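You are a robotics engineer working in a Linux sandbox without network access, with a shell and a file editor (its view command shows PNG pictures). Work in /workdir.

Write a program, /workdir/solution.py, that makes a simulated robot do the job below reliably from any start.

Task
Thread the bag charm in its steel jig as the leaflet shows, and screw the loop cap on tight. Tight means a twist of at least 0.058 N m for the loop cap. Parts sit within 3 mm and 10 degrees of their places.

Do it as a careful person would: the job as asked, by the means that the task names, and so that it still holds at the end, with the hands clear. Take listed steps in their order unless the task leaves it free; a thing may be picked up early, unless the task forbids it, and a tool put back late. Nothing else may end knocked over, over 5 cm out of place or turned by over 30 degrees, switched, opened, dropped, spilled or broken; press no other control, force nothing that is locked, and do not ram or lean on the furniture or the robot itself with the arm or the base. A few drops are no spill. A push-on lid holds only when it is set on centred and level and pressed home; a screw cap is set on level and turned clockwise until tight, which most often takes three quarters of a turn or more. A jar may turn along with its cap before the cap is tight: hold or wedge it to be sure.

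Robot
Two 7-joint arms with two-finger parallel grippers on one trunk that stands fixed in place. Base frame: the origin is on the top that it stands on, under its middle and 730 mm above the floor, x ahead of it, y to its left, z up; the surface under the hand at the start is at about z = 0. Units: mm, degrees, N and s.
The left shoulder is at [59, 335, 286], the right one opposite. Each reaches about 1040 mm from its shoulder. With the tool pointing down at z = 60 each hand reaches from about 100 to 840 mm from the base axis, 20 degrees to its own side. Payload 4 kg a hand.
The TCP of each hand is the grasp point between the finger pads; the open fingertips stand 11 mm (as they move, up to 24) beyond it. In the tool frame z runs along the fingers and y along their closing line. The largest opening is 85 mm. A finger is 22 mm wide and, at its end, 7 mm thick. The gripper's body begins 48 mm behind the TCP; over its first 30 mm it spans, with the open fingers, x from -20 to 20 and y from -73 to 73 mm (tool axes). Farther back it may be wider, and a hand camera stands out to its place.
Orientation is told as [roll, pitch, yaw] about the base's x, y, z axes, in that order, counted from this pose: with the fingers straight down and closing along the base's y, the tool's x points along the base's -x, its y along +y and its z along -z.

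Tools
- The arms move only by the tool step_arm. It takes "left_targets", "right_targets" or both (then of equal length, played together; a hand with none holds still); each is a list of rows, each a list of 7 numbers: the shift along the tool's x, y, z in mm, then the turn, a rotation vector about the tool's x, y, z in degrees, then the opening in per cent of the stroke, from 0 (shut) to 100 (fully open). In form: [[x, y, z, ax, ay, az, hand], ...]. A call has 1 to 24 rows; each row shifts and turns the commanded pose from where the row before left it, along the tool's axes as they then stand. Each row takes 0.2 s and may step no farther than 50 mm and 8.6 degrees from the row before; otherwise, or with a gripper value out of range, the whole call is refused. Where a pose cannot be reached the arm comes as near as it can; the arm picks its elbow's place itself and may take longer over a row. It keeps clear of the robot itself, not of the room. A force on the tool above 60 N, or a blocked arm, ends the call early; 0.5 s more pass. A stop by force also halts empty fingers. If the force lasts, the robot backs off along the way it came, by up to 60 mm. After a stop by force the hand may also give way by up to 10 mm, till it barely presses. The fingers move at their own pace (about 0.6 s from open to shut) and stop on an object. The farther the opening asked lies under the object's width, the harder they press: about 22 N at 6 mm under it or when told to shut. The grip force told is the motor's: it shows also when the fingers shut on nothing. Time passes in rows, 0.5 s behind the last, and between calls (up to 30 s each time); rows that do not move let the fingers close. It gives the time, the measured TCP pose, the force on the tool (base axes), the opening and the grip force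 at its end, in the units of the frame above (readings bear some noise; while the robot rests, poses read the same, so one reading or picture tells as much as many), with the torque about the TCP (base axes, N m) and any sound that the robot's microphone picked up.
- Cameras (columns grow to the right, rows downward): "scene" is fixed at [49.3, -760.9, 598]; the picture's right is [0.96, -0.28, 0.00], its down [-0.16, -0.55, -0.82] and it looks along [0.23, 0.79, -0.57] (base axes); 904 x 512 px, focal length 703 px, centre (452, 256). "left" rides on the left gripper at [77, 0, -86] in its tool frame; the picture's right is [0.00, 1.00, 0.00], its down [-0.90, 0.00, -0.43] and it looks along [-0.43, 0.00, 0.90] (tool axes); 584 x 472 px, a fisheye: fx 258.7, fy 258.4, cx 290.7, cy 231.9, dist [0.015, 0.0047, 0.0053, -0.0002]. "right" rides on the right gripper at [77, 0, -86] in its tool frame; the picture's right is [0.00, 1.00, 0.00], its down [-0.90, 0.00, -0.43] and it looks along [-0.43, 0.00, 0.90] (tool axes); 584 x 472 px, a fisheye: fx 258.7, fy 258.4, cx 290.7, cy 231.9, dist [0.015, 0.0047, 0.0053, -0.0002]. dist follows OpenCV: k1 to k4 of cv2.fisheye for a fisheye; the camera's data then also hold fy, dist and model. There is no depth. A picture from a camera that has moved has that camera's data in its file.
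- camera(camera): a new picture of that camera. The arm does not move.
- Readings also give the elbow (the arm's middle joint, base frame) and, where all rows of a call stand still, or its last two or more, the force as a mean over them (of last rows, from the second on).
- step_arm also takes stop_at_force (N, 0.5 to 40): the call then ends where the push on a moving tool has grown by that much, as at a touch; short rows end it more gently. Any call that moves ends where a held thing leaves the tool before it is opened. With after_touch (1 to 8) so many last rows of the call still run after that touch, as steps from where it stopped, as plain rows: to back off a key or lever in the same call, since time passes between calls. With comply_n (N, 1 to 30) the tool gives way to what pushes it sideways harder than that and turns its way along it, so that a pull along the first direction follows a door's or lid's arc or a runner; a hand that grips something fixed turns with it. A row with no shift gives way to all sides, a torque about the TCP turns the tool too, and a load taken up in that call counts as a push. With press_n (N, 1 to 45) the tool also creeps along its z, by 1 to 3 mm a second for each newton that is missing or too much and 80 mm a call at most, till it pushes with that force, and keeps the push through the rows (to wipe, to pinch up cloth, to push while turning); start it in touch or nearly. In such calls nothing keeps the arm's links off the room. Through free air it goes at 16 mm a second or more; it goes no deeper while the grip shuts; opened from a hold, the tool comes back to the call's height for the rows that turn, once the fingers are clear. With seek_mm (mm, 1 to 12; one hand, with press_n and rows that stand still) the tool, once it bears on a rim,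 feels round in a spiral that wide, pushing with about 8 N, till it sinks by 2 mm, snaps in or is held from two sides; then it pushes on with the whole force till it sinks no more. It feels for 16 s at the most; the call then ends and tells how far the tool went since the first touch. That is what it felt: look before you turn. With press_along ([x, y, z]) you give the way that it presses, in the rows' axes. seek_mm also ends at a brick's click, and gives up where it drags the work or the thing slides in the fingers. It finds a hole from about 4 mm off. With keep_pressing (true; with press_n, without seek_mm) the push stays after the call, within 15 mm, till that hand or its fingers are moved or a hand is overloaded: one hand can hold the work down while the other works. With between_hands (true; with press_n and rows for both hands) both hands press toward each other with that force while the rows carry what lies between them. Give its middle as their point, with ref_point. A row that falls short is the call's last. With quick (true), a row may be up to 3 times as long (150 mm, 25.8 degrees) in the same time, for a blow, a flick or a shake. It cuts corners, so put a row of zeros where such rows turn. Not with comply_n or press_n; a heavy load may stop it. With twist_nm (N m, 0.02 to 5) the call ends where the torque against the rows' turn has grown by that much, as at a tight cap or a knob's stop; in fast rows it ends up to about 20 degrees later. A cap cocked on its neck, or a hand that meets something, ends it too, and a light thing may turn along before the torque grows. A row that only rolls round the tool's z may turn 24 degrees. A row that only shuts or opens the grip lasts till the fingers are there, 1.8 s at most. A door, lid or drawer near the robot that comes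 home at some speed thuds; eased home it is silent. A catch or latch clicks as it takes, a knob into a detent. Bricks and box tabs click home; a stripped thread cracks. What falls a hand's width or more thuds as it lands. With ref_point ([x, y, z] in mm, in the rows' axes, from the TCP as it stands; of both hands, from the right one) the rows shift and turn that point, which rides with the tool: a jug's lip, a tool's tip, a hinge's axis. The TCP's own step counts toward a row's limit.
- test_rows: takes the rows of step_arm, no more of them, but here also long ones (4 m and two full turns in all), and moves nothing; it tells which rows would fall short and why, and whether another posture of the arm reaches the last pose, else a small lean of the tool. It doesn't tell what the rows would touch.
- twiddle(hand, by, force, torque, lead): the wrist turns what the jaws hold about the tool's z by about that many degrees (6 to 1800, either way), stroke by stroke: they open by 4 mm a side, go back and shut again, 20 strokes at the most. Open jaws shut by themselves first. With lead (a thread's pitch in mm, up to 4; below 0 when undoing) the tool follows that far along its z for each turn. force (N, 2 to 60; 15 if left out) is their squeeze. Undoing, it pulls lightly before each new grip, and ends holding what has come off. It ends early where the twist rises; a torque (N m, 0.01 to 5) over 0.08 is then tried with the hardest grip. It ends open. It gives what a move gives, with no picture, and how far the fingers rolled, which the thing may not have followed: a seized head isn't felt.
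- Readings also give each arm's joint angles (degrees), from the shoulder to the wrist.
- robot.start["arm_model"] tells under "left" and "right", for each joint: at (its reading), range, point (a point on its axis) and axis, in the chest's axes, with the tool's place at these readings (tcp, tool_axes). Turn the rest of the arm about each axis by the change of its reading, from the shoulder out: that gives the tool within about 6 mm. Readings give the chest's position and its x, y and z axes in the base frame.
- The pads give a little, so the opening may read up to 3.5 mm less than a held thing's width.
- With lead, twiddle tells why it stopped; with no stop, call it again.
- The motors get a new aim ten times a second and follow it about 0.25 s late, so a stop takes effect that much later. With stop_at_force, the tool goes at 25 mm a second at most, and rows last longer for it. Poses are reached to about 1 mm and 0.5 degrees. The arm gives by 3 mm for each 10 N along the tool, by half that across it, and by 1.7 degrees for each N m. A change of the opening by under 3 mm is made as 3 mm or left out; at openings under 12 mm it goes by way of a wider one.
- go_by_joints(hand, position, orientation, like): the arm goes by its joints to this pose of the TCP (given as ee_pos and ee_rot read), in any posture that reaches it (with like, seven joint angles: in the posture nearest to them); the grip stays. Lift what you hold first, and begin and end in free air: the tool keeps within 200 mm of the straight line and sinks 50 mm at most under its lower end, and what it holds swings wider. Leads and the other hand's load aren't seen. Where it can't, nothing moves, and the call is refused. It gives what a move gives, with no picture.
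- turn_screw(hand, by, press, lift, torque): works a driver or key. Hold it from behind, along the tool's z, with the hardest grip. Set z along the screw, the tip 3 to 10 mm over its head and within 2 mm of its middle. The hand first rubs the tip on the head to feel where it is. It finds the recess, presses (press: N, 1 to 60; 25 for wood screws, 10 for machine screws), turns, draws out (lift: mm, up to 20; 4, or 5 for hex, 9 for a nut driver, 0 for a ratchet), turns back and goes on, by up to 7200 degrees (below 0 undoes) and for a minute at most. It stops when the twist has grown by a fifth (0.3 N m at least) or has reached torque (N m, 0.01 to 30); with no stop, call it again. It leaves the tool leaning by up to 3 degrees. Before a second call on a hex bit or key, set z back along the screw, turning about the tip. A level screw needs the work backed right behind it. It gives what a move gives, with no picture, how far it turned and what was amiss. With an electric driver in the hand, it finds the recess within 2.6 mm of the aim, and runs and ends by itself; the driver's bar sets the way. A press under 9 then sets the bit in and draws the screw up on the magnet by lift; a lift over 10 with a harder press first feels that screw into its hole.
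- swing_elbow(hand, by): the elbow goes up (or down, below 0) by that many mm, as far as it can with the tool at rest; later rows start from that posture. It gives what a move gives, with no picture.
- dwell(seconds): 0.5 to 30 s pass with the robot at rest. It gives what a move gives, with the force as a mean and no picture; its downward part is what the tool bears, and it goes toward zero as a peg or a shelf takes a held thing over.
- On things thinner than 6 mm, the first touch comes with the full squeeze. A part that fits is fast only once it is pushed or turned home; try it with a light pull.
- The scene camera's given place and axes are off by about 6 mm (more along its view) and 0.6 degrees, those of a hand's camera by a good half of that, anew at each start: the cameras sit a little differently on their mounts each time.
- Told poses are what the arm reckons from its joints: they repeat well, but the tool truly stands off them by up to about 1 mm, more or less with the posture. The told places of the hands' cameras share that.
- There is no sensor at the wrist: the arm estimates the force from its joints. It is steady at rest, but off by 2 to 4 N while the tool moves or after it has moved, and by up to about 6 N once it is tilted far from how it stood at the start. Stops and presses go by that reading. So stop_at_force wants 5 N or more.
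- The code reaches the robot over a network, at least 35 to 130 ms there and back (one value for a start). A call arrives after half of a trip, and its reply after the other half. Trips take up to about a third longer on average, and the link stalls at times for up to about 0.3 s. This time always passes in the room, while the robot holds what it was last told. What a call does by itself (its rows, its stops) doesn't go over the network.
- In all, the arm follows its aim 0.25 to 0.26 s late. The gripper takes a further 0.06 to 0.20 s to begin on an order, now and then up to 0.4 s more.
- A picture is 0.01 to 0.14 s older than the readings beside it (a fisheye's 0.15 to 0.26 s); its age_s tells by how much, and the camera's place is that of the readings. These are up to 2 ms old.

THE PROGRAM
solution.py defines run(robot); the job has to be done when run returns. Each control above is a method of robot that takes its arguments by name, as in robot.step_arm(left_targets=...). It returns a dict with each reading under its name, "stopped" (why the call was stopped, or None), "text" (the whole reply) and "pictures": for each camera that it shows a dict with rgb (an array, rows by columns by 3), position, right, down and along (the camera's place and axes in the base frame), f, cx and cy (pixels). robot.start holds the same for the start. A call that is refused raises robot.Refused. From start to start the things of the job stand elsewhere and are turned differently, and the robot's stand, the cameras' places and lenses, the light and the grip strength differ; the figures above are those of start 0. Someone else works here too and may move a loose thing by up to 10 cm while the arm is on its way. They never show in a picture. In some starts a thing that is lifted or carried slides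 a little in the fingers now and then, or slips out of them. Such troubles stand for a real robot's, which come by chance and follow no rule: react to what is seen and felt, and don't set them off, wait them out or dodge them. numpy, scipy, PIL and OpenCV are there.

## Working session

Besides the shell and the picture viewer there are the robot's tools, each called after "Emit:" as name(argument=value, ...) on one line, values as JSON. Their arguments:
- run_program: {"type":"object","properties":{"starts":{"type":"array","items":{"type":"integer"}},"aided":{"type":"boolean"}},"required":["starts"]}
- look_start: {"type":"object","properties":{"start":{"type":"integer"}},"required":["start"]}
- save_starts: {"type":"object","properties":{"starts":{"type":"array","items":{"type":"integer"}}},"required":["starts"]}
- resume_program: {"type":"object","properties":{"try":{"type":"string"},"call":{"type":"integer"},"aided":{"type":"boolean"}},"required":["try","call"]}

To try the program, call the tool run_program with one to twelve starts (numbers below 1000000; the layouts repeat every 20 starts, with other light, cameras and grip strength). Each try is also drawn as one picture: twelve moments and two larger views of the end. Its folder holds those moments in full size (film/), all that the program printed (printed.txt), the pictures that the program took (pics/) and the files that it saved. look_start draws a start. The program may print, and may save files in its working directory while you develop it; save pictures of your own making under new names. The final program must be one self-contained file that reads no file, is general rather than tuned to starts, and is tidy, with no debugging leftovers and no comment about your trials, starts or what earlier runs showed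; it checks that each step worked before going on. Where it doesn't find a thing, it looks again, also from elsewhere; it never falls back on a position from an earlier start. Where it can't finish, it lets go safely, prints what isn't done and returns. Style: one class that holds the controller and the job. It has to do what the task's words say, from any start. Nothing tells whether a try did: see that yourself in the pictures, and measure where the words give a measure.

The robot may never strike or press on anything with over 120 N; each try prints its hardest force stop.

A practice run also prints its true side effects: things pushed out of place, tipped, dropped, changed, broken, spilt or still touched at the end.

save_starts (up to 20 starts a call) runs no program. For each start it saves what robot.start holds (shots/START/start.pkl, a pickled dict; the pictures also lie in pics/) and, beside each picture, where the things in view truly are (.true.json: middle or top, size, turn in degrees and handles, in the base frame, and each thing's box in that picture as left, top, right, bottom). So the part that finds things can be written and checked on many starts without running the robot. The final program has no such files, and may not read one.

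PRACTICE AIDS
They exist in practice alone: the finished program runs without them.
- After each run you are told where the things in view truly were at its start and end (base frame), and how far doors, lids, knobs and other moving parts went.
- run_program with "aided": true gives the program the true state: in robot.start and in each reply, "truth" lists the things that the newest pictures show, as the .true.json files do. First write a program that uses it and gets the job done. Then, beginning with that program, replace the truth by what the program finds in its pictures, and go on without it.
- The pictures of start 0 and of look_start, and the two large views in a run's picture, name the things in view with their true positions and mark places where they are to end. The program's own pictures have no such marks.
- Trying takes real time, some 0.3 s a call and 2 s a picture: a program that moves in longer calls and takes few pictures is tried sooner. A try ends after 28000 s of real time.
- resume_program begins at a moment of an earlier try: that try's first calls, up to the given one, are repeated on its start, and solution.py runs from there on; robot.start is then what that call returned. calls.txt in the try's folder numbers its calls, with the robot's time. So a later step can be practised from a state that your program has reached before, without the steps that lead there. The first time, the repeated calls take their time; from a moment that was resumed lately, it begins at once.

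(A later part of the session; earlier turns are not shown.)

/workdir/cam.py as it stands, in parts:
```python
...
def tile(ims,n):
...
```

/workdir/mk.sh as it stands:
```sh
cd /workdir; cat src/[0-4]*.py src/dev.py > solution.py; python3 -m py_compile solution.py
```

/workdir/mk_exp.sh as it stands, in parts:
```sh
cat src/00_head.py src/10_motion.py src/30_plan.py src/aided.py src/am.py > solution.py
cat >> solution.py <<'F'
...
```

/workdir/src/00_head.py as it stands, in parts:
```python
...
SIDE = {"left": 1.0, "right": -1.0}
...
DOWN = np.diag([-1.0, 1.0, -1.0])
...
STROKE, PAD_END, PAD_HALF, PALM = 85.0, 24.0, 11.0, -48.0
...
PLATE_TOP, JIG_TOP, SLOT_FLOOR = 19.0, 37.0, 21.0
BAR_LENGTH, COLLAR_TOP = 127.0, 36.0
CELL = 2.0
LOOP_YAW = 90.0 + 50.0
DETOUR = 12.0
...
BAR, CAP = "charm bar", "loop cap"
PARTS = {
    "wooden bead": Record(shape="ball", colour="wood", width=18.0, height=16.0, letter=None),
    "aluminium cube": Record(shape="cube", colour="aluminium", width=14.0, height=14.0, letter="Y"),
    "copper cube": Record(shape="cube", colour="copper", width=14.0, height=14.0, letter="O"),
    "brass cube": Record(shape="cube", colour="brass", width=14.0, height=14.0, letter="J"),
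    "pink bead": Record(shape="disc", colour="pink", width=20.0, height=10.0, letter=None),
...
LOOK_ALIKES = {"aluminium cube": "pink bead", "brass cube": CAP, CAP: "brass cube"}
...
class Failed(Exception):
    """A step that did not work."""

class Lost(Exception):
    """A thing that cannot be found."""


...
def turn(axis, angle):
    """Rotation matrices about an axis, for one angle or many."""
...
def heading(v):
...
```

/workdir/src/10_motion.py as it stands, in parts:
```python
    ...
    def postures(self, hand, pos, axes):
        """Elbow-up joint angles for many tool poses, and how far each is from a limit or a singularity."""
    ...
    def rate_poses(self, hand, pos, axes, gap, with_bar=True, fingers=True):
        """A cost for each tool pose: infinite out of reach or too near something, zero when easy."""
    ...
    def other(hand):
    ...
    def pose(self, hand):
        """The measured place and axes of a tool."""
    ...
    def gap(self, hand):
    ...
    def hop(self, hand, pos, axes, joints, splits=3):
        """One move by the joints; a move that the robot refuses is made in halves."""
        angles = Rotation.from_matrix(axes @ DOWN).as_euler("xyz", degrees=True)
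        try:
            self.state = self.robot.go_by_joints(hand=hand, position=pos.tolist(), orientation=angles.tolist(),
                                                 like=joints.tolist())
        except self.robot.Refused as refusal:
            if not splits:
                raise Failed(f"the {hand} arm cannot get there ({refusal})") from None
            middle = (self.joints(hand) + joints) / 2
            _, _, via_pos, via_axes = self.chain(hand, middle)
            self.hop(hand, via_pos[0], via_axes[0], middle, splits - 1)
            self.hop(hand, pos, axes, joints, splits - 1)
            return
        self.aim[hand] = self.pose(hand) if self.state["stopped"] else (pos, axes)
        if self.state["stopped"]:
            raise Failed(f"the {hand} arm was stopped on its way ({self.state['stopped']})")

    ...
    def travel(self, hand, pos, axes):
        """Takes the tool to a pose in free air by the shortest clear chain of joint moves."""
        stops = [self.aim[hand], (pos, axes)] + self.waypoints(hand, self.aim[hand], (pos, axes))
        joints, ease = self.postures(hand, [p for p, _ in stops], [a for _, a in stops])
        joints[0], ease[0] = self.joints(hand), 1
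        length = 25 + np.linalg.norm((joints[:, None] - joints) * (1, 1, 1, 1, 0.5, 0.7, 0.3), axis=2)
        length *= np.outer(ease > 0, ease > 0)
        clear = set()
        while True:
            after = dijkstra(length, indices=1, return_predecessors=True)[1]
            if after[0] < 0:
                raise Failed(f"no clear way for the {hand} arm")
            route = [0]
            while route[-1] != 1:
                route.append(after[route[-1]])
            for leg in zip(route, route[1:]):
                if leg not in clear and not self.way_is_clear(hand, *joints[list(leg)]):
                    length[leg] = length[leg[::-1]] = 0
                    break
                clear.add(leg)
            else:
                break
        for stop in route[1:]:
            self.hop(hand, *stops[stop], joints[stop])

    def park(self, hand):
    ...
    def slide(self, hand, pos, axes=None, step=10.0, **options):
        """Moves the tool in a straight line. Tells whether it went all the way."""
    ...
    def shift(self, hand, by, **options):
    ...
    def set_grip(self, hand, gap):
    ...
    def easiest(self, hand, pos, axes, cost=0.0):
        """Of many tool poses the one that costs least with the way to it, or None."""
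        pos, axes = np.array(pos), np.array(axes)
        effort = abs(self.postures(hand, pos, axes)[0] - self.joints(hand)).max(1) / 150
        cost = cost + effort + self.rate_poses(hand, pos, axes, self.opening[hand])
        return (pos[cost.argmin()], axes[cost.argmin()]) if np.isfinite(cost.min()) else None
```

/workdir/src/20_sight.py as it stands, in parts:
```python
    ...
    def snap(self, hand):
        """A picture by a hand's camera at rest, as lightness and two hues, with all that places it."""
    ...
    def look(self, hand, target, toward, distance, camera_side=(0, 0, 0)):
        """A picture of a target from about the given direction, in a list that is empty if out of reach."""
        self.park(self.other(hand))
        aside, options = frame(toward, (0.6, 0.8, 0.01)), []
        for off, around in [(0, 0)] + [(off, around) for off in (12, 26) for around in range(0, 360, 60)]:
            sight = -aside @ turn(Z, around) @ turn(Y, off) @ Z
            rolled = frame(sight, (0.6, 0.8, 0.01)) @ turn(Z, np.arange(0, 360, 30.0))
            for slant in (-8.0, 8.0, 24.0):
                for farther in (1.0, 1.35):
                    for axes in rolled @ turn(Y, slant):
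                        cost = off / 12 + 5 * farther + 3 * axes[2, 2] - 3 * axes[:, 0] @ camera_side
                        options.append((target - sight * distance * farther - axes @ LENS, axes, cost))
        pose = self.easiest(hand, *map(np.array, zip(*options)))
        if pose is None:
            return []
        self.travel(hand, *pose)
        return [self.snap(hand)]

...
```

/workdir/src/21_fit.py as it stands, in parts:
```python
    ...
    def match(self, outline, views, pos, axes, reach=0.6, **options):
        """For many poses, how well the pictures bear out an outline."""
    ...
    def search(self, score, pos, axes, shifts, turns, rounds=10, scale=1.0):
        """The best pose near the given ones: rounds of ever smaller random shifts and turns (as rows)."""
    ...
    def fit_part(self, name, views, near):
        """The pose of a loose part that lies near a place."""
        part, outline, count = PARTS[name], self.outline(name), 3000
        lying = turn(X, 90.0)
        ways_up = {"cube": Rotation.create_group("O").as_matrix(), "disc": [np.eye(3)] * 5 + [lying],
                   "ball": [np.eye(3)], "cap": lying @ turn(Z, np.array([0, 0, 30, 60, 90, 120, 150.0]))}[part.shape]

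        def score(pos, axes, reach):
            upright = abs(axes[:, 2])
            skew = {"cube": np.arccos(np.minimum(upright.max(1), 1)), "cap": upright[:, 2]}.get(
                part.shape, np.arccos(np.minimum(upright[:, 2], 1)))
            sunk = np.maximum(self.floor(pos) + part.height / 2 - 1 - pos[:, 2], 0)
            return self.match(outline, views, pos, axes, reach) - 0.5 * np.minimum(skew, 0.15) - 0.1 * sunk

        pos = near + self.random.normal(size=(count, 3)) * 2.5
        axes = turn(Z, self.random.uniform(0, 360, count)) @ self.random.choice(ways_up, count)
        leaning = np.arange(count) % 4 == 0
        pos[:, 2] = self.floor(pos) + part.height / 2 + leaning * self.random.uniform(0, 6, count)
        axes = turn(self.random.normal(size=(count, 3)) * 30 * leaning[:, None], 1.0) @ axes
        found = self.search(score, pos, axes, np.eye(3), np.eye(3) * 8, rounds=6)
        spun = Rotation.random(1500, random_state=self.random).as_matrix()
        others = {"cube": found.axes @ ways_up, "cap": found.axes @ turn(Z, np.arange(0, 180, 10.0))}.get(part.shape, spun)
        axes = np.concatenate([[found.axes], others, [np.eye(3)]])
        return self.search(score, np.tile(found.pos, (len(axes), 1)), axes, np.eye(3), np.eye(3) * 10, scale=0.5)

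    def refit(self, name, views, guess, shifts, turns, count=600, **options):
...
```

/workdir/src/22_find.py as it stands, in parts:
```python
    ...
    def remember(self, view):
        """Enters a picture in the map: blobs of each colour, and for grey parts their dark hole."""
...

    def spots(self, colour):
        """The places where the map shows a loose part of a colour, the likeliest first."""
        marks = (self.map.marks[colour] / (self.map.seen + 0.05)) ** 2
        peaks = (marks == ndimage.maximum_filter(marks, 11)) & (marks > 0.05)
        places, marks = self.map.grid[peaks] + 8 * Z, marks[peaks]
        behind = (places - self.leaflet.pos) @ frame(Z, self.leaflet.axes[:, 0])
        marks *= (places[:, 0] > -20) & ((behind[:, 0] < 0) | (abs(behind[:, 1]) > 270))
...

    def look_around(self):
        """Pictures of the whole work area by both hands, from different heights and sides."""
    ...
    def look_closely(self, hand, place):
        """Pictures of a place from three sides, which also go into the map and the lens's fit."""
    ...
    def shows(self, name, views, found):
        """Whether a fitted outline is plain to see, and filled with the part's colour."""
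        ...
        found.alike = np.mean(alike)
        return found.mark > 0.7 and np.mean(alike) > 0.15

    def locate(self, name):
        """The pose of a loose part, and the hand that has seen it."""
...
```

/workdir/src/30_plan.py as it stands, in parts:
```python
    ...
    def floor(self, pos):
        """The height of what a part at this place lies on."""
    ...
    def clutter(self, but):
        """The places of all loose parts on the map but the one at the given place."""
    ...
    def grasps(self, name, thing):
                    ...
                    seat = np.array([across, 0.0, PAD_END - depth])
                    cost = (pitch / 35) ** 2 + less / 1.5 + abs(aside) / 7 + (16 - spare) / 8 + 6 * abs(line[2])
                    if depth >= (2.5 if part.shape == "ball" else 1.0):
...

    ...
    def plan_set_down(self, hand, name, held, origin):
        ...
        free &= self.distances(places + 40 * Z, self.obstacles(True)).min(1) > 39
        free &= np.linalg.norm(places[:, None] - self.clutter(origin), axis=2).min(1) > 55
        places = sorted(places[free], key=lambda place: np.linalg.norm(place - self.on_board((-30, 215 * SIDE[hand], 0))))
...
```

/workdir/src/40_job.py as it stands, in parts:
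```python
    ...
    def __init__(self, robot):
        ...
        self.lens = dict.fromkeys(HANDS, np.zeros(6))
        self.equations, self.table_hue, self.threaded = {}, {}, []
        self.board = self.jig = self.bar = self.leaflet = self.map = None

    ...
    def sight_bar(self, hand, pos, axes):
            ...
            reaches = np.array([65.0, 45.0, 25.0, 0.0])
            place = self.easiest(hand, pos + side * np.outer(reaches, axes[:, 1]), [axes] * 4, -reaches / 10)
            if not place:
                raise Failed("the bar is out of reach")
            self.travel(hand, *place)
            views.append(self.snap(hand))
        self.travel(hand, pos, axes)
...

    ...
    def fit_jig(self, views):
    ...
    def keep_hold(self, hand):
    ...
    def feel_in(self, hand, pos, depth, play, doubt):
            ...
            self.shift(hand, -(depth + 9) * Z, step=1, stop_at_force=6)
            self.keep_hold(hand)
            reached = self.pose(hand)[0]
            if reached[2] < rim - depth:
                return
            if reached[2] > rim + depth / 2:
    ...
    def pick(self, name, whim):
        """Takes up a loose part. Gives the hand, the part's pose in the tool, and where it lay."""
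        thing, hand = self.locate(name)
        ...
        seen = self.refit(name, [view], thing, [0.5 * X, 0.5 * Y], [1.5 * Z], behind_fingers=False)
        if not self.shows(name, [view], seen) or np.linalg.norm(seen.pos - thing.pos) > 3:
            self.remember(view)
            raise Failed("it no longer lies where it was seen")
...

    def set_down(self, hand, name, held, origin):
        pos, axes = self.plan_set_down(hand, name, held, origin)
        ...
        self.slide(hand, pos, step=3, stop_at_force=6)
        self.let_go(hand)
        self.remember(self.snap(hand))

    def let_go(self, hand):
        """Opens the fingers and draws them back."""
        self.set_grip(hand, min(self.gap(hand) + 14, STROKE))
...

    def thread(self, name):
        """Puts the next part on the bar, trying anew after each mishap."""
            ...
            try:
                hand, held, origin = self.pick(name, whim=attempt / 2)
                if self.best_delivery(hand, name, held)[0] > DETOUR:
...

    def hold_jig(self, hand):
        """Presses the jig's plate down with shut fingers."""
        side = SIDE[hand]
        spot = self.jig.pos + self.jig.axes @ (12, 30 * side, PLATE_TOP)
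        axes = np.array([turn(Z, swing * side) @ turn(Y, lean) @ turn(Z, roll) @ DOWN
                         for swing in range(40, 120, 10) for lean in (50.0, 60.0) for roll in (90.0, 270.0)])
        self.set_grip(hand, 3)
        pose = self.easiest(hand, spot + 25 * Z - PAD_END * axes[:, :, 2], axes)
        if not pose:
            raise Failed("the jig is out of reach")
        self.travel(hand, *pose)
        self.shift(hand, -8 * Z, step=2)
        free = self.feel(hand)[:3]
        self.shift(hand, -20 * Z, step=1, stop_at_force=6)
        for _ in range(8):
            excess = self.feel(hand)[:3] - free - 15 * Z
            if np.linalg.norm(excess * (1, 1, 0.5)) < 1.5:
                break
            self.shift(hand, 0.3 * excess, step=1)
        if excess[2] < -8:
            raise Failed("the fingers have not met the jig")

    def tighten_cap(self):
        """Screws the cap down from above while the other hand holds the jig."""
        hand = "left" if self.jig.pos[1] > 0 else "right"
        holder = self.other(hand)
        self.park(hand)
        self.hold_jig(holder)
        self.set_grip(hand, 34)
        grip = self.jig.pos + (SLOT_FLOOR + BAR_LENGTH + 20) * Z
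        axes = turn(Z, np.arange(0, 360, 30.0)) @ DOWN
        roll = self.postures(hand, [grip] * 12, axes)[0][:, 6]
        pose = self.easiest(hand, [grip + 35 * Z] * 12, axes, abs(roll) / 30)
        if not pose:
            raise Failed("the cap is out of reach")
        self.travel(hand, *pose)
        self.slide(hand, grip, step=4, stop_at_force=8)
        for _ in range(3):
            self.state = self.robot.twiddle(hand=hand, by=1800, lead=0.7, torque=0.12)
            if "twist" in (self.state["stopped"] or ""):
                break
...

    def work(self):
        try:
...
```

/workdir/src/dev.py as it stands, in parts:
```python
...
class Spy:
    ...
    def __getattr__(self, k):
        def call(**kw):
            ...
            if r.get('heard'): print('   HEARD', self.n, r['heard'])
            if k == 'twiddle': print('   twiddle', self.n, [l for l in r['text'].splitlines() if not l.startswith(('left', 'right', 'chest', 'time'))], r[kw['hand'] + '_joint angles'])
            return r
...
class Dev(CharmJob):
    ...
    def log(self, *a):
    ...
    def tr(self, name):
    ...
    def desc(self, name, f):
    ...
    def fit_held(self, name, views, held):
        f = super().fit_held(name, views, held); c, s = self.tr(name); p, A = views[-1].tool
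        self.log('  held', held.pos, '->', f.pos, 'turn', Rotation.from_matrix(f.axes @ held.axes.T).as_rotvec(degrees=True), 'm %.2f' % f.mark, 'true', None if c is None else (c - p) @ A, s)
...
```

```bash
cd /workdir && python3 - <<'E'
s=open('src/40_job.py').read()
a=s.index("    def hold_jig"); b=s.index("    def work(self)")
s=s[:a]+'''    def hold_jig(self, hand):
        """Presses the jig's plate straight down with shut fingers, from the hand's own side."""
        axes = np.array([turn(Z, swing * SIDE[hand]) @ turn(Y, lean) @ turn(Z, roll) @ DOWN
                         for swing in range(30, 130, 10) for lean, roll in ((62.0, 0.0), (50.0, 90.0), (50.0, 270.0))])
        pos = self.jig.pos + self.jig.axes @ (15, 27 * SIDE[hand], PLATE_TOP + 9) - PAD_END * axes[:, :, 2]
        cost = self.rate_poses(hand, pos - 5 * Z, axes, 0, fingers=False) + 2 * abs(axes[:, 2, 1])
        self.set_grip(hand, 3)
        self.travel(hand, *self.easiest(hand, pos + 18 * Z, axes, cost))
        self.shift(hand, -8 * Z, step=2)
        free = self.feel(hand)[:3]
        self.shift(hand, -18 * Z, step=1, stop_at_force=6)
        for _ in range(8):
            excess = self.feel(hand)[:3] - free - 15 * Z
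            if np.linalg.norm(excess * (1, 1, 0.5)) < 1.5:
                break
            self.shift(hand, 0.3 * excess, step=1)
        if excess[2] < -8:
            raise Failed("the fingers have not met the jig")

    def over_cap(self, hand, loop_yaw, swing):
        """Takes the open fingers to both sides of the cap, from where the wrist can turn clockwise by the swing."""
        above = [self.jig.pos + (CAP_GRIP + 40) * Z] * 2
        axes = self.jig.axes @ turn(Z, loop_yaw + np.array([0, 180.0])) @ DOWN
        midway = self.postures(hand, above, axes)[0][:, 6] + SIDE[hand] * swing / 2
        self.set_grip(hand, 34)
        pos, axes = self.easiest(hand, above, axes, abs(midway) / 10)
        self.travel(hand, pos, axes)
        return axes

    def see_cap(self, hand):
        """The yaw of the cap's loop against the jig, and how far the cap leans off the jig's middle."""
        guess = Record(pos=self.jig.pos + (SLOT_FLOOR + BAR_LENGTH - 0.5) * Z, axes=self.jig.axes)
        cap = self.refit(CAP, [self.snap(hand)], guess, [2 * X, Y, 0.3 * Z], [40 * Z], count=3000, behind_fingers=False)
        if cap.mark < 0.7:
            raise Failed("the cap is not on the bar")
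        return heading(cap.axes[:, 0] @ self.jig.axes), (cap.pos - self.jig.pos) @ self.jig.axes[:, 0]

    def spin_cap(self, hand):
        """Runs the cap down its thread by its body, until it resists or no longer follows the fingers."""
        axes, grip, last = self.over_cap(hand, 90, 135), self.jig.pos + CAP_GRIP * Z, None
        self.slide(hand, grip, step=4, stop_at_force=8)
        for stroke in range(20):
            self.state = self.robot.twiddle(hand=hand, by=135, lead=PITCH, torque=0.07)
            resists = "twist" in (self.state["stopped"] or "")
            self.hop(hand, grip, axes, self.postures(hand, grip, axes)[0][0])
            yaw = self.see_cap(hand)[0] if resists or stroke >= 10 else None
            if last is not None and abs((yaw - last + 90) % 180 - 90) < 15 or resists and stroke >= 10:
                self.shift(hand, 40 * Z)
                return yaw
            last = yaw
        raise Failed("the cap does not take its thread")

    def tighten_cap(self):
        """Screws the cap down, then gives it the last twist by its loop while the other hand holds the jig."""
        hand = "left" if self.jig.pos[1] > 0 else "right"
        holder = self.other(hand)
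        self.park(holder)
        yaw = self.spin_cap(hand)
        self.park(hand)
        self.hold_jig(holder)
        axes = self.over_cap(hand, yaw, 90)
        self.fit_jig([self.snap(hand)])
        loop = self.jig.pos + LOOP_GRIP * Z
        self.slide(hand, loop, step=4, stop_at_force=8)
        self.set_grip(hand, 0)
        if not 2 < self.gap(hand) < 9:
            raise Failed("the fingers have missed the cap's loop")
        slack, thickness = self.feel(hand)[5], self.gap(hand)
        in_line = (yaw - 90) % 180
        for angle in np.arange(in_line if 25 < in_line < 60 else 35, 100, 12):
            self.slide(hand, loop, turn(Z, -angle) @ axes)
            if self.feel(hand)[5] - slack > TIGHT + 0.02 or self.gap(hand) > thickness + 0.7:
                break
        else:
            raise Failed("the cap does not get tight")
        self.slide(hand, loop, turn(Z, 4 - angle) @ axes)
        self.let_go(hand)
        self.shift(holder, 20 * Z)
        self.park(hand)
        self.park(holder)
        self.straighten_bar(hand)

    def straighten_bar(self, hand):
        """The tag has play in its slot: sets the bar upright by shutting the fingers round the cap."""
        for _ in range(4):
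            self.over_cap(hand, 90, 0)
            self.fit_jig([self.snap(hand)])
            lean = self.see_cap(hand)[1]
            if abs(lean) < 1.8:
                return
            self.slide(hand, self.jig.pos + self.jig.axes @ (-0.15 * lean, 0, CAP_GRIP), step=4, stop_at_force=8)
            self.set_grip(hand, PARTS[CAP].width + 1)
            self.let_go(hand)

'''+s[b:]
s=s.replace('''            place = self.easiest(hand, pos + side * np.outer(reaches, axes[:, 1]), [axes] * 4, -reaches / 10)
            if not place:
                raise Failed("the bar is out of reach")
            self.travel(hand, *place)
''','''            self.travel(hand, *self.easiest(hand, pos + side * np.outer(reaches, axes[:, 1]), [axes] * 4, -reaches / 10))
''')
s=s.replace('''        if not self.shows(name, [view], seen) or np.linalg.norm(seen.pos - thing.pos) > 3:
''','''        if seen.mark < 0.75 or np.linalg.norm(seen.pos - thing.pos) > 3:
''')
s=s.replace('''        self.keep_hold(hand)
        return hand, held, seen.pos
''','''        self.keep_hold(hand)
        self.forget(seen.pos)
        return hand, held
''').replace("hand, held, origin = ","hand, held = ").replace("held, origin","held").replace(", the part's pose in the tool, and where it lay."," and the part's pose in the tool.")
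s=s.replace('''        self.let_go(hand)
        self.remember(self.snap(hand))
''','''        self.let_go(hand)
        self.last_seen[name] = pos + axes @ held.pos
        self.forget(self.last_seen[name])
        self.remember(self.snap(hand))
''')
s=s.replace("self.equations, self.table_hue, self.threaded = {}, {}, []","self.equations, self.table_hue, self.last_seen, self.threaded = {}, {}, {}, []")
open('src/40_job.py','w').write(s)

s=open('src/10_motion.py').read()
s=s.replace('''with the way to it, or None."""''','''with the way to it."""''').replace('''        return (pos[cost.argmin()], axes[cost.argmin()]) if np.isfinite(cost.min()) else None
''','''        if np.isinf(cost.min()):
            raise OutOfReach(f"the {hand} hand cannot get there")
        return pos[cost.argmin()], axes[cost.argmin()]
''').replace('raise Failed(f"no clear way','raise OutOfReach(f"no clear way').replace('raise Failed(f"the {hand} arm cannot get','raise OutOfReach(f"the {hand} arm cannot get')
open('src/10_motion.py','w').write(s)
s=open('src/20_sight.py').read()
s=s.replace('''        pose = self.easiest(hand, *map(np.array, zip(*options)))
        if pose is None:
            return []
        self.travel(hand, *pose)
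''','''        try:
            self.travel(hand, *self.easiest(hand, *map(np.array, zip(*options))))
        except OutOfReach:
            return []
''')
open('src/20_sight.py','w').write(s)
s=open('src/00_head.py').read()
s=s.replace('''class Lost(''','''class OutOfReach(Failed):
    """A pose that an arm cannot take, or has no clear way to."""


class Lost(''').replace("CELL = 2.0\n","CAP_GRIP, LOOP_GRIP, PITCH, TIGHT = 168.0, 179.0, 0.7, 0.058\nCELL = 2.0\n")
open('src/00_head.py','w').write(s)

s=open('src/30_plan.py').read()
s=s.replace("held, origin","held").replace("self.clutter(origin)","self.clutter(1000 * Z)").replace("cost = (pitch / 35) ** 2 + less","cost = abs(pitch) / 20 + less")
open('src/30_plan.py','w').write(s)

s=open('src/21_fit.py').read()
s=s.replace('''        return self.search(score, np.tile(found.pos, (len(axes), 1)), axes, np.eye(3), np.eye(3) * 10, scale=0.5)
''','''        found = self.search(score, np.tile(found.pos, (len(axes), 1)), axes, np.eye(3), np.eye(3) * 10, scale=0.5)
        upright = abs(found.axes[2])
        resting = self.floor(found.pos) + (part.height if upright[2] > 0.9 else part.width) / 2
        if abs(found.pos[2] - resting) < 2 and (upright[2] > 0.99 or upright[2] < 0.1):
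            found.pos[2] = resting
        return found
''')
open('src/21_fit.py','w').write(s)

s=open('src/22_find.py').read()
s=s.replace('''    def spots(self''','''    def forget(self, place):
        """Clears the map where a part has been taken up or laid down."""
        kept = np.linalg.norm((self.map.grid - place)[..., :2], axis=-1) > 18
        self.map.seen *= kept
        for marks in self.map.marks.values():
            marks *= kept

    def spots(self''')
a=s.index("    def locate")
s=s[:a]+'''    def likeliest_place(self, name, least, tried):
        """The best spot on the map for a part that has not been tried yet, or None."""
        def promise(spot):
            known = [other for other, place in self.last_seen.items() if np.linalg.norm(spot.pos - place) < 15]
            return spot.mark * (3 if name in known else 0.3 if LOOK_ALIKES.get(name) in known else 1)

        spots = [spot for spot in self.spots(PARTS[name].colour)
                 if promise(spot) > least and all(np.linalg.norm(spot.pos - place) > 10 for place in tried)]
        return max(spots, key=promise).pos if spots else None

    def locate(self, name):
        """The pose of a loose part, and the hand that has seen it."""
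        for least in (0.25, 0.12, 0.05):
            tried = []
            while len(tried) < 6 and (place := self.likeliest_place(name, least, tried)) is not None:
                tried.append(place)
                hand = "left" if place[1] > 0 else "right"
                views = self.look_closely(hand, place)
                near = [spot.pos for spot in self.spots(PARTS[name].colour) if np.linalg.norm(spot.pos - place) < 15]
                if near and len(views) > 1:
                    fits = {kind: self.fit_part(kind, views, near[0]) for kind in (name, LOOK_ALIKES.get(name)) if kind}
                    kind = max(fits, key=lambda kind: fits[kind].mark)
                    if self.shows(kind, views, fits[kind]):
                        self.last_seen[kind] = fits[kind].pos
                        if kind == name:
                            return fits[kind], hand
            for view in self.look_around():
                self.remember(view)
        raise Lost(f"the {name} is nowhere to be seen")
'''
s=s.replace("np.mean(alike) > 0.15","np.mean(alike) > 0.1")
open('src/22_find.py','w').write(s)

s=open('src/dev.py').read()
s=s.replace("    def thread(self, name):","""    def see_cap(self, hand):
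        r = super().see_cap(hand); self.log('  cap yaw %.0f lean %.1f' % r, self.tr(CAP), 'jig', self.jig.pos, self.tr('beading jig')); return r

    def refit(self, name, views, *a, **k):
        f = super().refit(name, views, *a, **k)
        if traceback.extract_stack()[-2].name == 'pick': self.log('  hover', self.desc(name, f))
        return f

    def feel(self, hand):
        r = super().feel(hand); self.log('  feel', hand, r[:3], r[5], self.gap(hand), self.pose(hand)[0]); return r

    def thread(self, name):""")
s=s.replace("c, s = self.tr(name); p, A = views[-1].tool","c, s = self.tr(name); p, A = self.pose(views[0].hand)")
s=s.replace("            if k == 'twiddle': print","            if k == 'twiddle' and st: print")
open('src/dev.py','w').write(s)
E
sh mk.sh
```

```text
(no output)
```

Emit:
run_program(starts=[1,2,3,4,5,6,7,8,9,10], aided=true)

```text
start 1: the program ran to its end; ended at 1425 s after 585 calls; force stops 0; side effects: none; picture: runs/018_start1/film.png
truly, at the start (base frame, mm): charm bar middle [328.0, 116.0, 72.0], turned -90.0 degrees; wooden bead middle [92.0, 93.0, 8.0], turned -48.0 degrees; aluminium cube middle [186.0, 226.0, 7.0], turned 134.0 degrees; copper cube middle [266.0, 168.0, 16.0], turned -124.0 degrees; brass cube middle [92.0, -27.0, 7.0], turned 78.0 degrees; pink bead middle [56.0, -226.0, 5.0], turned 33.0 degrees; teal bead middle [45.0, 117.0, 8.0], turned -112.0 degrees; loop cap middle [292.0, 69.0, 16.0], turned -68.0 degrees; leaflet middle [499.0, -6.0, 133.0], turned -90.0 degrees; beading jig middle [236.0, -9.0, 23.0], turned -90.0 degrees; black work board middle [256.0, -9.0, 12.0], turned -90.0 degrees; purple bead middle [194.0, -104.0, 17.0], turned -90.0 degrees; white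 bead middle [256.0, -164.0, 14.0], turned -90.0 degrees
truly, at the end (base frame, mm): charm bar middle [236.0, -9.0, 84.0], turned -93.0 degrees; wooden bead middle [235.0, -9.0, 65.0], turned -150.0 degrees; pink bead middle [235.0, -9.0, 120.0], turned -161.0 degrees; teal bead middle [235.0, -9.0, 132.0], turned 43.0 degrees; loop cap middle [235.0, -9.0, 153.0], turned -145.0 degrees

start 2: the program ran to its end; ended at 875 s after 378 calls; force stops 0; side effects: none; picture: runs/018_start2/film.png
truly, at the start (base frame, mm): charm bar middle [378.0, 216.0, 72.0], turned -90.0 degrees; wooden bead middle [280.0, -140.0, 9.0], turned -177.0 degrees; aluminium cube middle [293.0, 353.0, 7.0], turned -4.0 degrees; copper cube middle [178.0, -59.0, 7.0], turned -75.0 degrees; brass cube middle [113.0, 96.0, 7.0], turned -15.0 degrees; pink bead middle [251.0, 373.0, 5.0], turned -9.0 degrees; teal bead middle [281.0, 268.0, 17.0], turned -80.0 degrees; loop cap middle [362.0, 101.0, 16.0], turned 104.0 degrees; leaflet middle [570.0, 65.0, 133.0], turned -88.0 degrees; beading jig middle [286.0, 91.0, 23.0], turned -90.0 degrees; black work board middle [306.0, 91.0, 12.0], turned -90.0 degrees; purple bead middle [244.0, -4.0, 17.0], turned -90.0 degrees; white bead middle [306.0, -64.0, 14.0], turned -90.0 degrees
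truly, at the end (base frame, mm): charm bar middle [285.0, 92.0, 84.0], turned -92.0 degrees; wooden bead middle [285.0, 92.0, 65.0], turned -110.0 degrees; aluminium cube middle [285.0, 93.0, 80.0], turned -91.0 degrees; copper cube middle [285.0, 93.0, 94.0], turned -3.0 degrees; brass cube middle [285.0, 92.0, 108.0], turned -1.0 degrees; pink bead middle [285.0, 92.0, 120.0], turned -168.0 degrees; teal bead middle [285.0, 92.0, 132.0], turned 171.0 degrees; loop cap middle [285.0, 92.0, 153.0], turned 101.0 degrees

start 3: the program ran to its end; ended at 431 s after 182 calls; force stops 0; side effects: none; picture: runs/018_start3/film.png
truly, at the start (base frame, mm): charm bar middle [428.0, 116.0, 72.0], turned -90.0 degrees; wooden bead middle [173.0, -9.0, 8.0], turned 91.0 degrees; aluminium cube middle [298.0, -209.0, 7.0], turned -114.0 degrees; copper cube middle [107.0, -132.0, 7.0], turned -104.0 degrees; brass cube middle [201.0, 71.0, 7.0], turned 153.0 degrees; pink bead middle [393.0, -193.0, 14.0], turned 89.0 degrees; teal bead middle [270.0, 229.0, 8.0], turned -62.0 degrees; loop cap middle [441.0, 63.0, 16.0], turned -165.0 degrees; white bead middle [356.0, -164.0, 14.0], turned -90.0 degrees; leaflet middle [609.0, 8.0, 133.0], turned -96.0 degrees; purple bead middle [294.0, -104.0, 17.0], turned -90.0 degrees; beading jig middle [336.0, -9.0, 23.0], turned -90.0 degrees; black work board middle [356.0, -9.0, 12.0], turned -90.0 degrees; blue cloth middle [451.0, -468.0, 16.0], its own corners [[498.0, -569.0, 5.0], [446.0, -472.0, 1.0], [360.0, -358.0, 1.0], [518.0, -488.0, 1.0]], 26% lying open
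truly, at the end (base frame, mm): charm bar middle [336.0, -9.0, 84.0], turned -90.0 degrees; wooden bead middle [336.0, -9.0, 65.0], turned -138.0 degrees; aluminium cube middle [298.0, -209.0, 7.0], turned -114.0 degrees; copper cube middle [107.0, -132.0, 7.0], turned -104.0 degrees; brass cube middle [201.0, 71.0, 7.0], turned 153.0 degrees; pink bead middle [393.0, -193.0, 14.0], turned 89.0 degrees; teal bead middle [270.0, 229.0, 8.0], turned -62.0 degrees; loop cap middle [441.0, 63.0, 16.0], turned -165.0 degrees

start 4: the program ran to its end; ended at 1016 s after 463 calls; force stops 0; side effects: none; picture: runs/018_start4/film.png
truly, at the start (base frame, mm): charm bar middle [428.0, 116.0, 72.0], turned -90.0 degrees; wooden bead middle [237.0, 174.0, 9.0], turned 36.0 degrees; aluminium cube middle [274.0, -69.0, 16.0], turned 166.0 degrees; copper cube middle [204.0, -92.0, 7.0], turned 75.0 degrees; brass cube middle [233.0, 131.0, 7.0], turned -170.0 degrees; pink bead middle [334.0, 99.0, 14.0], turned -172.0 degrees; teal bead middle [508.0, -173.0, 8.0], turned 96.0 degrees; loop cap middle [384.0, -127.0, 16.0], turned -80.0 degrees; white bead middle [356.0, -164.0, 14.0], turned -90.0 degrees; leaflet middle [622.0, 15.0, 133.0], turned -89.0 degrees; blue cloth middle [451.0, -468.0, 16.0], its own corners [[498.0, -569.0, 5.0], [446.0, -472.0, 1.0], [360.0, -358.0, 1.0], [518.0, -488.0, 1.0]], 26% lying open; purple bead middle [294.0, -104.0, 17.0], turned -90.0 degrees; beading jig middle [336.0, -9.0, 23.0], turned -90.0 degrees; black work board middle [356.0, -9.0, 12.0], turned -90.0 degrees
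truly, at the end (base frame, mm): charm bar middle [336.0, -9.0, 84.0], turned -90.0 degrees; copper cube middle [337.0, -9.0, 94.0], turned 90.0 degrees; brass cube middle [356.0, 211.0, 7.0], turned 90.0 degrees; pink bead middle [334.0, 99.0, 14.0], turned -172.0 degrees; teal bead middle [508.0, -173.0, 8.0], turned 96.0 degrees; loop cap middle [384.0, -127.0, 16.0], turned -80.0 degrees

start 5: the program ran to its end; ended at 791 s after 369 calls; force stops 0; side effects: none; picture: runs/018_start5/film.png
truly, at the start (base frame, mm): charm bar middle [378.0, 166.0, 72.0], turned -90.0 degrees; wooden bead middle [158.0, -22.0, 8.0], turned 124.0 degrees; aluminium cube middle [252.0, 293.0, 7.0], turned 41.0 degrees; copper cube middle [373.0, 43.0, 16.0], turned -136.0 degrees; brass cube middle [385.0, -132.0, 16.0], turned -63.0 degrees; pink bead middle [103.0, 198.0, 5.0], turned 16.0 degrees; teal bead middle [109.0, 61.0, 8.0], turned -22.0 degrees; loop cap middle [205.0, -166.0, 7.0], turned 92.0 degrees; leaflet middle [569.0, 30.0, 133.0], turned -91.0 degrees; beading jig middle [286.0, 41.0, 23.0], turned -90.0 degrees; white bead middle [306.0, -114.0, 14.0], turned -90.0 degrees; black work board middle [306.0, 41.0, 12.0], turned -90.0 degrees; purple bead middle [244.0, -54.0, 17.0], turned -90.0 degrees
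truly, at the end (base frame, mm): charm bar middle [286.0, 41.0, 84.0], turned -90.0 degrees; wooden bead middle [286.0, 42.0, 65.0], turned -170.0 degrees; aluminium cube middle [287.0, 41.0, 80.0], turned 91.0 degrees; copper cube middle [287.0, 41.0, 94.0], turned 90.0 degrees; brass cube middle [287.0, 41.0, 108.0], turned 0.0 degrees; pink bead middle [287.0, 41.0, 120.0], turned 114.0 degrees; teal bead middle [287.0, 41.0, 132.0], turned -161.0 degrees; loop cap middle [205.0, -166.0, 7.0], turned 92.0 degrees

start 6: the program ran to its end; ended at 997 s after 427 calls; force stops 0; side effects: none; picture: runs/018_start6/film.png
truly, at the start (base frame, mm): charm bar middle [328.0, 166.0, 72.0], turned -90.0 degrees; wooden bead middle [329.0, 34.0, 17.0], turned -129.0 degrees; aluminium cube middle [67.0, -112.0, 7.0], turned -9.0 degrees; copper cube middle [220.0, 305.0, 7.0], turned -71.0 degrees; brass cube middle [78.0, 85.0, 7.0], turned -148.0 degrees; pink bead middle [347.0, 237.0, 10.0], turned -159.0 degrees; teal bead middle [276.0, -59.0, 17.0], turned -151.0 degrees; loop cap middle [324.0, -139.0, 16.0], turned 31.0 degrees; leaflet middle [509.0, 88.0, 133.0], turned -86.0 degrees; white bead middle [256.0, -114.0, 14.0], turned -90.0 degrees; purple bead middle [194.0, -54.0, 17.0], turned -90.0 degrees; beading jig middle [236.0, 41.0, 23.0], turned -90.0 degrees; black work board middle [256.0, 41.0, 12.0], turned -90.0 degrees; blue cloth middle [351.0, -418.0, 16.0], its own corners [[398.0, -519.0, 5.0], [346.0, -422.0, 1.0], [260.0, -308.0, 1.0], [418.0, -438.0, 1.0]], 26% lying open
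truly, at the end (base frame, mm): charm bar middle [236.0, 42.0, 84.0], turned -92.0 degrees; wooden bead middle [236.0, 41.0, 65.0], turned -92.0 degrees; aluminium cube middle [236.0, 43.0, 80.0], turned -3.0 degrees; copper cube middle [236.0, 42.0, 94.0], turned -94.0 degrees; brass cube middle [236.0, 42.0, 108.0], turned 177.0 degrees; pink bead middle [236.0, 42.0, 120.0], turned -14.0 degrees; teal bead middle [236.0, 42.0, 132.0], turned 16.0 degrees; loop cap middle [236.0, 42.0, 153.0], turned -101.0 degrees

start 7: the program ran to its end; ended at 499 s after 213 calls; force stops 0; side effects: none; picture: runs/018_start7/film.png
truly, at the start (base frame, mm): charm bar middle [278.0, 166.0, 72.0], turned -90.0 degrees; wooden bead middle [311.0, -201.0, 8.0], turned 72.0 degrees; aluminium cube middle [81.0, 77.0, 7.0], turned -117.0 degrees; copper cube middle [103.0, -91.0, 16.0], turned 70.0 degrees; brass cube middle [119.0, 42.0, 16.0], turned -58.0 degrees; pink bead middle [132.0, 260.0, 5.0], turned 98.0 degrees; teal bead middle [284.0, -106.0, 17.0], turned -141.0 degrees; loop cap middle [274.0, 74.0, 16.0], turned -1.0 degrees; leaflet middle [451.0, 75.0, 133.0], turned -85.0 degrees; white bead middle [206.0, -114.0, 14.0], turned -90.0 degrees; beading jig middle [186.0, 41.0, 23.0], turned -90.0 degrees; black work board middle [206.0, 41.0, 12.0], turned -90.0 degrees; purple bead middle [144.0, -54.0, 17.0], turned -90.0 degrees
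truly, at the end (base frame, mm): charm bar middle [186.0, 41.0, 84.0], turned -90.0 degrees; wooden bead middle [186.0, 41.0, 65.0], turned 104.0 degrees; aluminium cube middle [81.0, 77.0, 7.0], turned -117.0 degrees; copper cube middle [103.0, -91.0, 16.0], turned 70.0 degrees; brass cube middle [130.0, 93.0, 16.0], turned -58.0 degrees; pink bead middle [132.0, 260.0, 5.0], turned 98.0 degrees; teal bead middle [284.0, -106.0, 17.0], turned -141.0 degrees; loop cap middle [274.0, 74.0, 16.0], turned -1.0 degrees

start 8: the program ran to its end; ended at 499 s after 207 calls; force stops 0; side effects: none; picture: runs/018_start8/film.png
truly, at the start (base frame, mm): charm bar middle [278.0, 166.0, 72.0], turned -90.0 degrees; wooden bead middle [101.0, 51.0, 17.0], turned -49.0 degrees; aluminium cube middle [145.0, 246.0, 7.0], turned 135.0 degrees; copper cube middle [34.0, 92.0, 7.0], turned -156.0 degrees; brass cube middle [161.0, -215.0, 7.0], turned 44.0 degrees; pink bead middle [196.0, 257.0, 5.0], turned -108.0 degrees; teal bead middle [125.0, 159.0, 17.0], turned 103.0 degrees; loop cap middle [64.0, -173.0, 7.0], turned -19.0 degrees; leaflet middle [453.0, 49.0, 133.0], turned -83.0 degrees; black work board middle [206.0, 41.0, 12.0], turned -90.0 degrees; beading jig middle [186.0, 41.0, 23.0], turned -90.0 degrees; white bead middle [206.0, -114.0, 14.0], turned -90.0 degrees; purple bead middle [144.0, -54.0, 17.0], turned -90.0 degrees
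truly, at the end (base frame, mm): charm bar middle [186.0, 41.0, 84.0], turned -90.0 degrees; wooden bead middle [185.0, 42.0, 65.0], turned -179.0 degrees; aluminium cube middle [145.0, 246.0, 7.0], turned 135.0 degrees; copper cube middle [34.0, 92.0, 7.0], turned -156.0 degrees; brass cube middle [161.0, -215.0, 7.0], turned 44.0 degrees; pink bead middle [196.0, 257.0, 5.0], turned -108.0 degrees; teal bead middle [125.0, 159.0, 17.0], turned 103.0 degrees; loop cap middle [64.0, -173.0, 7.0], turned -19.0 degrees

start 9: the program ran to its end; ended at 1060 s after 424 calls; force stops 0; side effects: none; picture: runs/018_start9/film.png
truly, at the start (base frame, mm): charm bar middle [278.0, 66.0, 72.0], turned -90.0 degrees; wooden bead middle [246.0, 7.0, 17.0], turned -116.0 degrees; aluminium cube middle [242.0, 126.0, 16.0], turned 134.0 degrees; copper cube middle [175.0, -328.0, 7.0], turned 50.0 degrees; brass cube middle [287.0, -30.0, 16.0], turned -177.0 degrees; pink bead middle [302.0, 200.0, 5.0], turned 175.0 degrees; teal bead middle [325.0, -70.0, 8.0], turned 83.0 degrees; loop cap middle [320.0, -254.0, 7.0], turned 180.0 degrees; leaflet middle [462.0, -101.0, 133.0], turned -86.0 degrees; white bead middle [206.0, -214.0, 14.0], turned -90.0 degrees; black work board middle [206.0, -59.0, 12.0], turned -90.0 degrees; beading jig middle [186.0, -59.0, 23.0], turned -90.0 degrees; purple bead middle [144.0, -154.0, 17.0], turned -90.0 degrees
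truly, at the end (base frame, mm): charm bar middle [185.0, -61.0, 84.0], turned -90.0 degrees; wooden bead middle [185.0, -61.0, 65.0], turned 147.0 degrees; aluminium cube middle [185.0, -60.0, 80.0], turned 92.0 degrees; copper cube middle [185.0, -60.0, 94.0], turned -179.0 degrees; brass cube middle [185.0, -61.0, 108.0], turned -89.0 degrees; pink bead middle [185.0, -60.0, 120.0], turned 173.0 degrees; teal bead middle [185.0, -61.0, 132.0], turned -75.0 degrees; loop cap middle [185.0, -61.0, 153.0], turned -109.0 degrees

start 10: the program ran to its end; ended at 1847 s after 850 calls; force stops 0; side effects: none; picture: runs/018_start10/film.png
truly, at the start (base frame, mm): charm bar middle [428.0, 166.0, 72.0], turned -90.0 degrees; wooden bead middle [452.0, 51.0, 17.0], turned 93.0 degrees; aluminium cube middle [215.0, 130.0, 7.0], turned -50.0 degrees; copper cube middle [244.0, -187.0, 7.0], turned -119.0 degrees; brass cube middle [424.0, -119.0, 16.0], turned -55.0 degrees; pink bead middle [414.0, -8.0, 14.0], turned 60.0 degrees; teal bead middle [374.0, 160.0, 17.0], turned -46.0 degrees; loop cap middle [260.0, 194.0, 16.0], turned -17.0 degrees; white bead middle [356.0, -114.0, 14.0], turned -90.0 degrees; leaflet middle [605.0, 47.0, 133.0], turned -97.0 degrees; purple bead middle [294.0, -54.0, 17.0], turned -90.0 degrees; beading jig middle [336.0, 41.0, 23.0], turned -90.0 degrees; black work board middle [356.0, 41.0, 12.0], turned -90.0 degrees; blue cloth middle [451.0, -418.0, 16.0], its own corners [[498.0, -519.0, 5.0], [446.0, -422.0, 1.0], [360.0, -308.0, 1.0], [518.0, -438.0, 1.0]], 26% lying open
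truly, at the end (base frame, mm): charm bar middle [323.0, -24.0, 17.0], turned -110.0 degrees; wooden bead middle [341.0, -31.0, 18.0], turned -110.0 degrees; aluminium cube middle [327.0, -25.0, 16.0], turned 69.0 degrees; copper cube middle [314.0, -20.0, 17.0], turned -51.0 degrees; brass cube middle [301.0, -15.0, 17.0], turned -111.0 degrees; pink bead middle [289.0, -11.0, 19.0], turned -111.0 degrees; teal bead middle [276.0, -6.0, 17.0], turned 68.0 degrees; loop cap middle [256.0, 2.0, 19.0], turned -109.0 degrees
```

```bash
cd /workdir && cat > rep.py <<'E'
import sys,re,glob
def c(l):
    l=re.sub(r'\[ +','[',l); l=re.sub(' +',' ',l); return l.replace('array(','').replace('. ',' ').replace('.]',']').replace(' ]',']').replace('; the commanded pose is now the measured one','').rstrip()
for d in sorted(glob.glob(f'runs/{sys.argv[1]}*'),key=lambda d:int(d.split('start')[1])):
    L=open(d+'/log.txt').read().splitlines(); print('#',d[5:],c(L[-1])); last=None; n=0
    for l in L[:-1]:
        keep=not re.match(r'\d+ \d+ ',l) and 'twiddle' not in l and 'STOP' not in l or 'SETDOWN' in l or ('pecks' in l and l.count('[')>2) or 'shows seated False' in l
        if keep:
            l=c(l)
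            if 'pecks' in l: l=l[:l.index('pecks')]+'pecks x%d last %s'%(l.count('['),l[l.rindex('['):])
            if l!=last and n<int(sys.argv[2] if sys.argv[2:] else 12): print('   ',l[:150]); n+=1
            last=l
E
python3 rep.py 018 16
```

```text
# 018_start1 584 1425 END cpu 64
    pink bead: no clear way for the right arm
    341 795 SETDOWN ([203.1, -250 , 7]), 'T yaw -179 tilt 90') [-0.4 0 -0.9]
    368 856 SETDOWN ([254., 224., 7]), 'T yaw 0 tilt 90') [-0 0.1 -1]
    394 914 SETDOWN ([206.9, -239 , 7]), 'T yaw 1 tilt 90') [-0.5 -0.1 -0.8]
    421 963 SETDOWN ([254., 211., 7]), 'T yaw 180 tilt 90') [-0.1 0 -1]
    447 1019 SETDOWN ([216., -240., 7]), 'T yaw 0 tilt 90') [-0.3 0 -0.9]
    474 1072 SETDOWN ([258 , 209.8, 7]), 'T yaw 150 tilt 90') [-0.1 -0.1 -1]
    The charm is threaded and its cap is tight.
# 018_start2 378 874 END cpu 32
    The charm is threaded and its cap is tight.
# 018_start3 182 431 END cpu 29
    aluminium cube: there is no room for the fingers
    Not done: the aluminium cube could not be threaded On the bar: wooden bead.
# 018_start4 463 1016 END cpu 54
    wooden bead: it no longer lies where it was seen
    aluminium cube: it no longer lies where it was seen
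    237 518 SETDOWN ([356., -240., 7]), 'T yaw 0 tilt 90') [0 -0 -1]
    brass cube: the part has slipped from the fingers
    294 634 SETDOWN ([356., -241., 7]), 'oldT yaw 180 tilt 180') [0 0 -1]
    320 682 SETDOWN ([356., 210., 8]), 'oldT yaw 180 tilt 180') [-0 0 -1]
    346 741 SETDOWN ([326., -240., 7]), 'oldT yaw -30 tilt 180') [-0.1 0.1 -1]
    372 792 SETDOWN ([356., 211., 8]), 'oldT yaw 90 tilt 179') [0 0 -1]
     HEARD 392 thud
    brass cube: the right arm was stopped on its way (stopped (right hand): the held thing left the tool)
    460 1008 SETDOWN ([356., 211., 7]), 'T yaw 90 tilt 180') [-0 0 -1]
    Not done: the brass cube could not be threaded On the bar: wooden bead, aluminium cube, copper cube.
# 018_start5 369 791 END cpu 47
    loop cap: there is no room for the fingers
    Not done: the loop cap could not be threaded On the bar: wooden bead, aluminium cube, copper cube, brass cube, pink bead, teal bead.
# 018_start6 427 997 END cpu 34
    358 725 pecks x11 last [2.7 0.7 -6.1]
    The charm is threaded and its cap is tight.
# 018_start7 213 499 END cpu 34
    aluminium cube: there is no room for the fingers
    Not done: the aluminium cube could not be threaded On the bar: wooden bead.
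# 018_start8 207 499 END cpu 32
    aluminium cube: there is no room for the fingers
    Not done: the aluminium cube could not be threaded On the bar: wooden bead.
# 018_start9 423 1060 END cpu 36
    The charm is threaded and its cap is tight.
# 018_start10 848 1847 END cpu 90
    94 204 shows seated False col 0.01 [335.3 41.1 65] m 0.74 tilt 0 yaw 1 err [297.3 -130.9 56] T yaw -3 tilt 98
    wooden bead: it is not on the bar
    186 461 SETDOWN ([326., -187., 9]), 'T yaw 24 tilt 82') [-0.1 -0.1 -1]
    brass cube: the part has slipped from the fingers
    580 1244 pecks x12 last [2.2 2.2 -0]
    loop cap: the left arm was stopped on its way (stopped (left hand): the held thing left the tool)
     HEARD 583 thud
    loop cap: the fingers have not closed on it squarely
    782 1674 shows seated False col 0.00 [333.9 40 150] m 0.04 tilt 0 yaw -37 err [68.3 41.1 131] T yaw -111 tilt 89
    loop cap: it is not on the bar
    loop cap: the part has slipped from the fingers
    Not done: the loop cap could not be threaded On the bar: wooden bead, aluminium cube, copper cube, brass cube, pink bead, teal bead.
```

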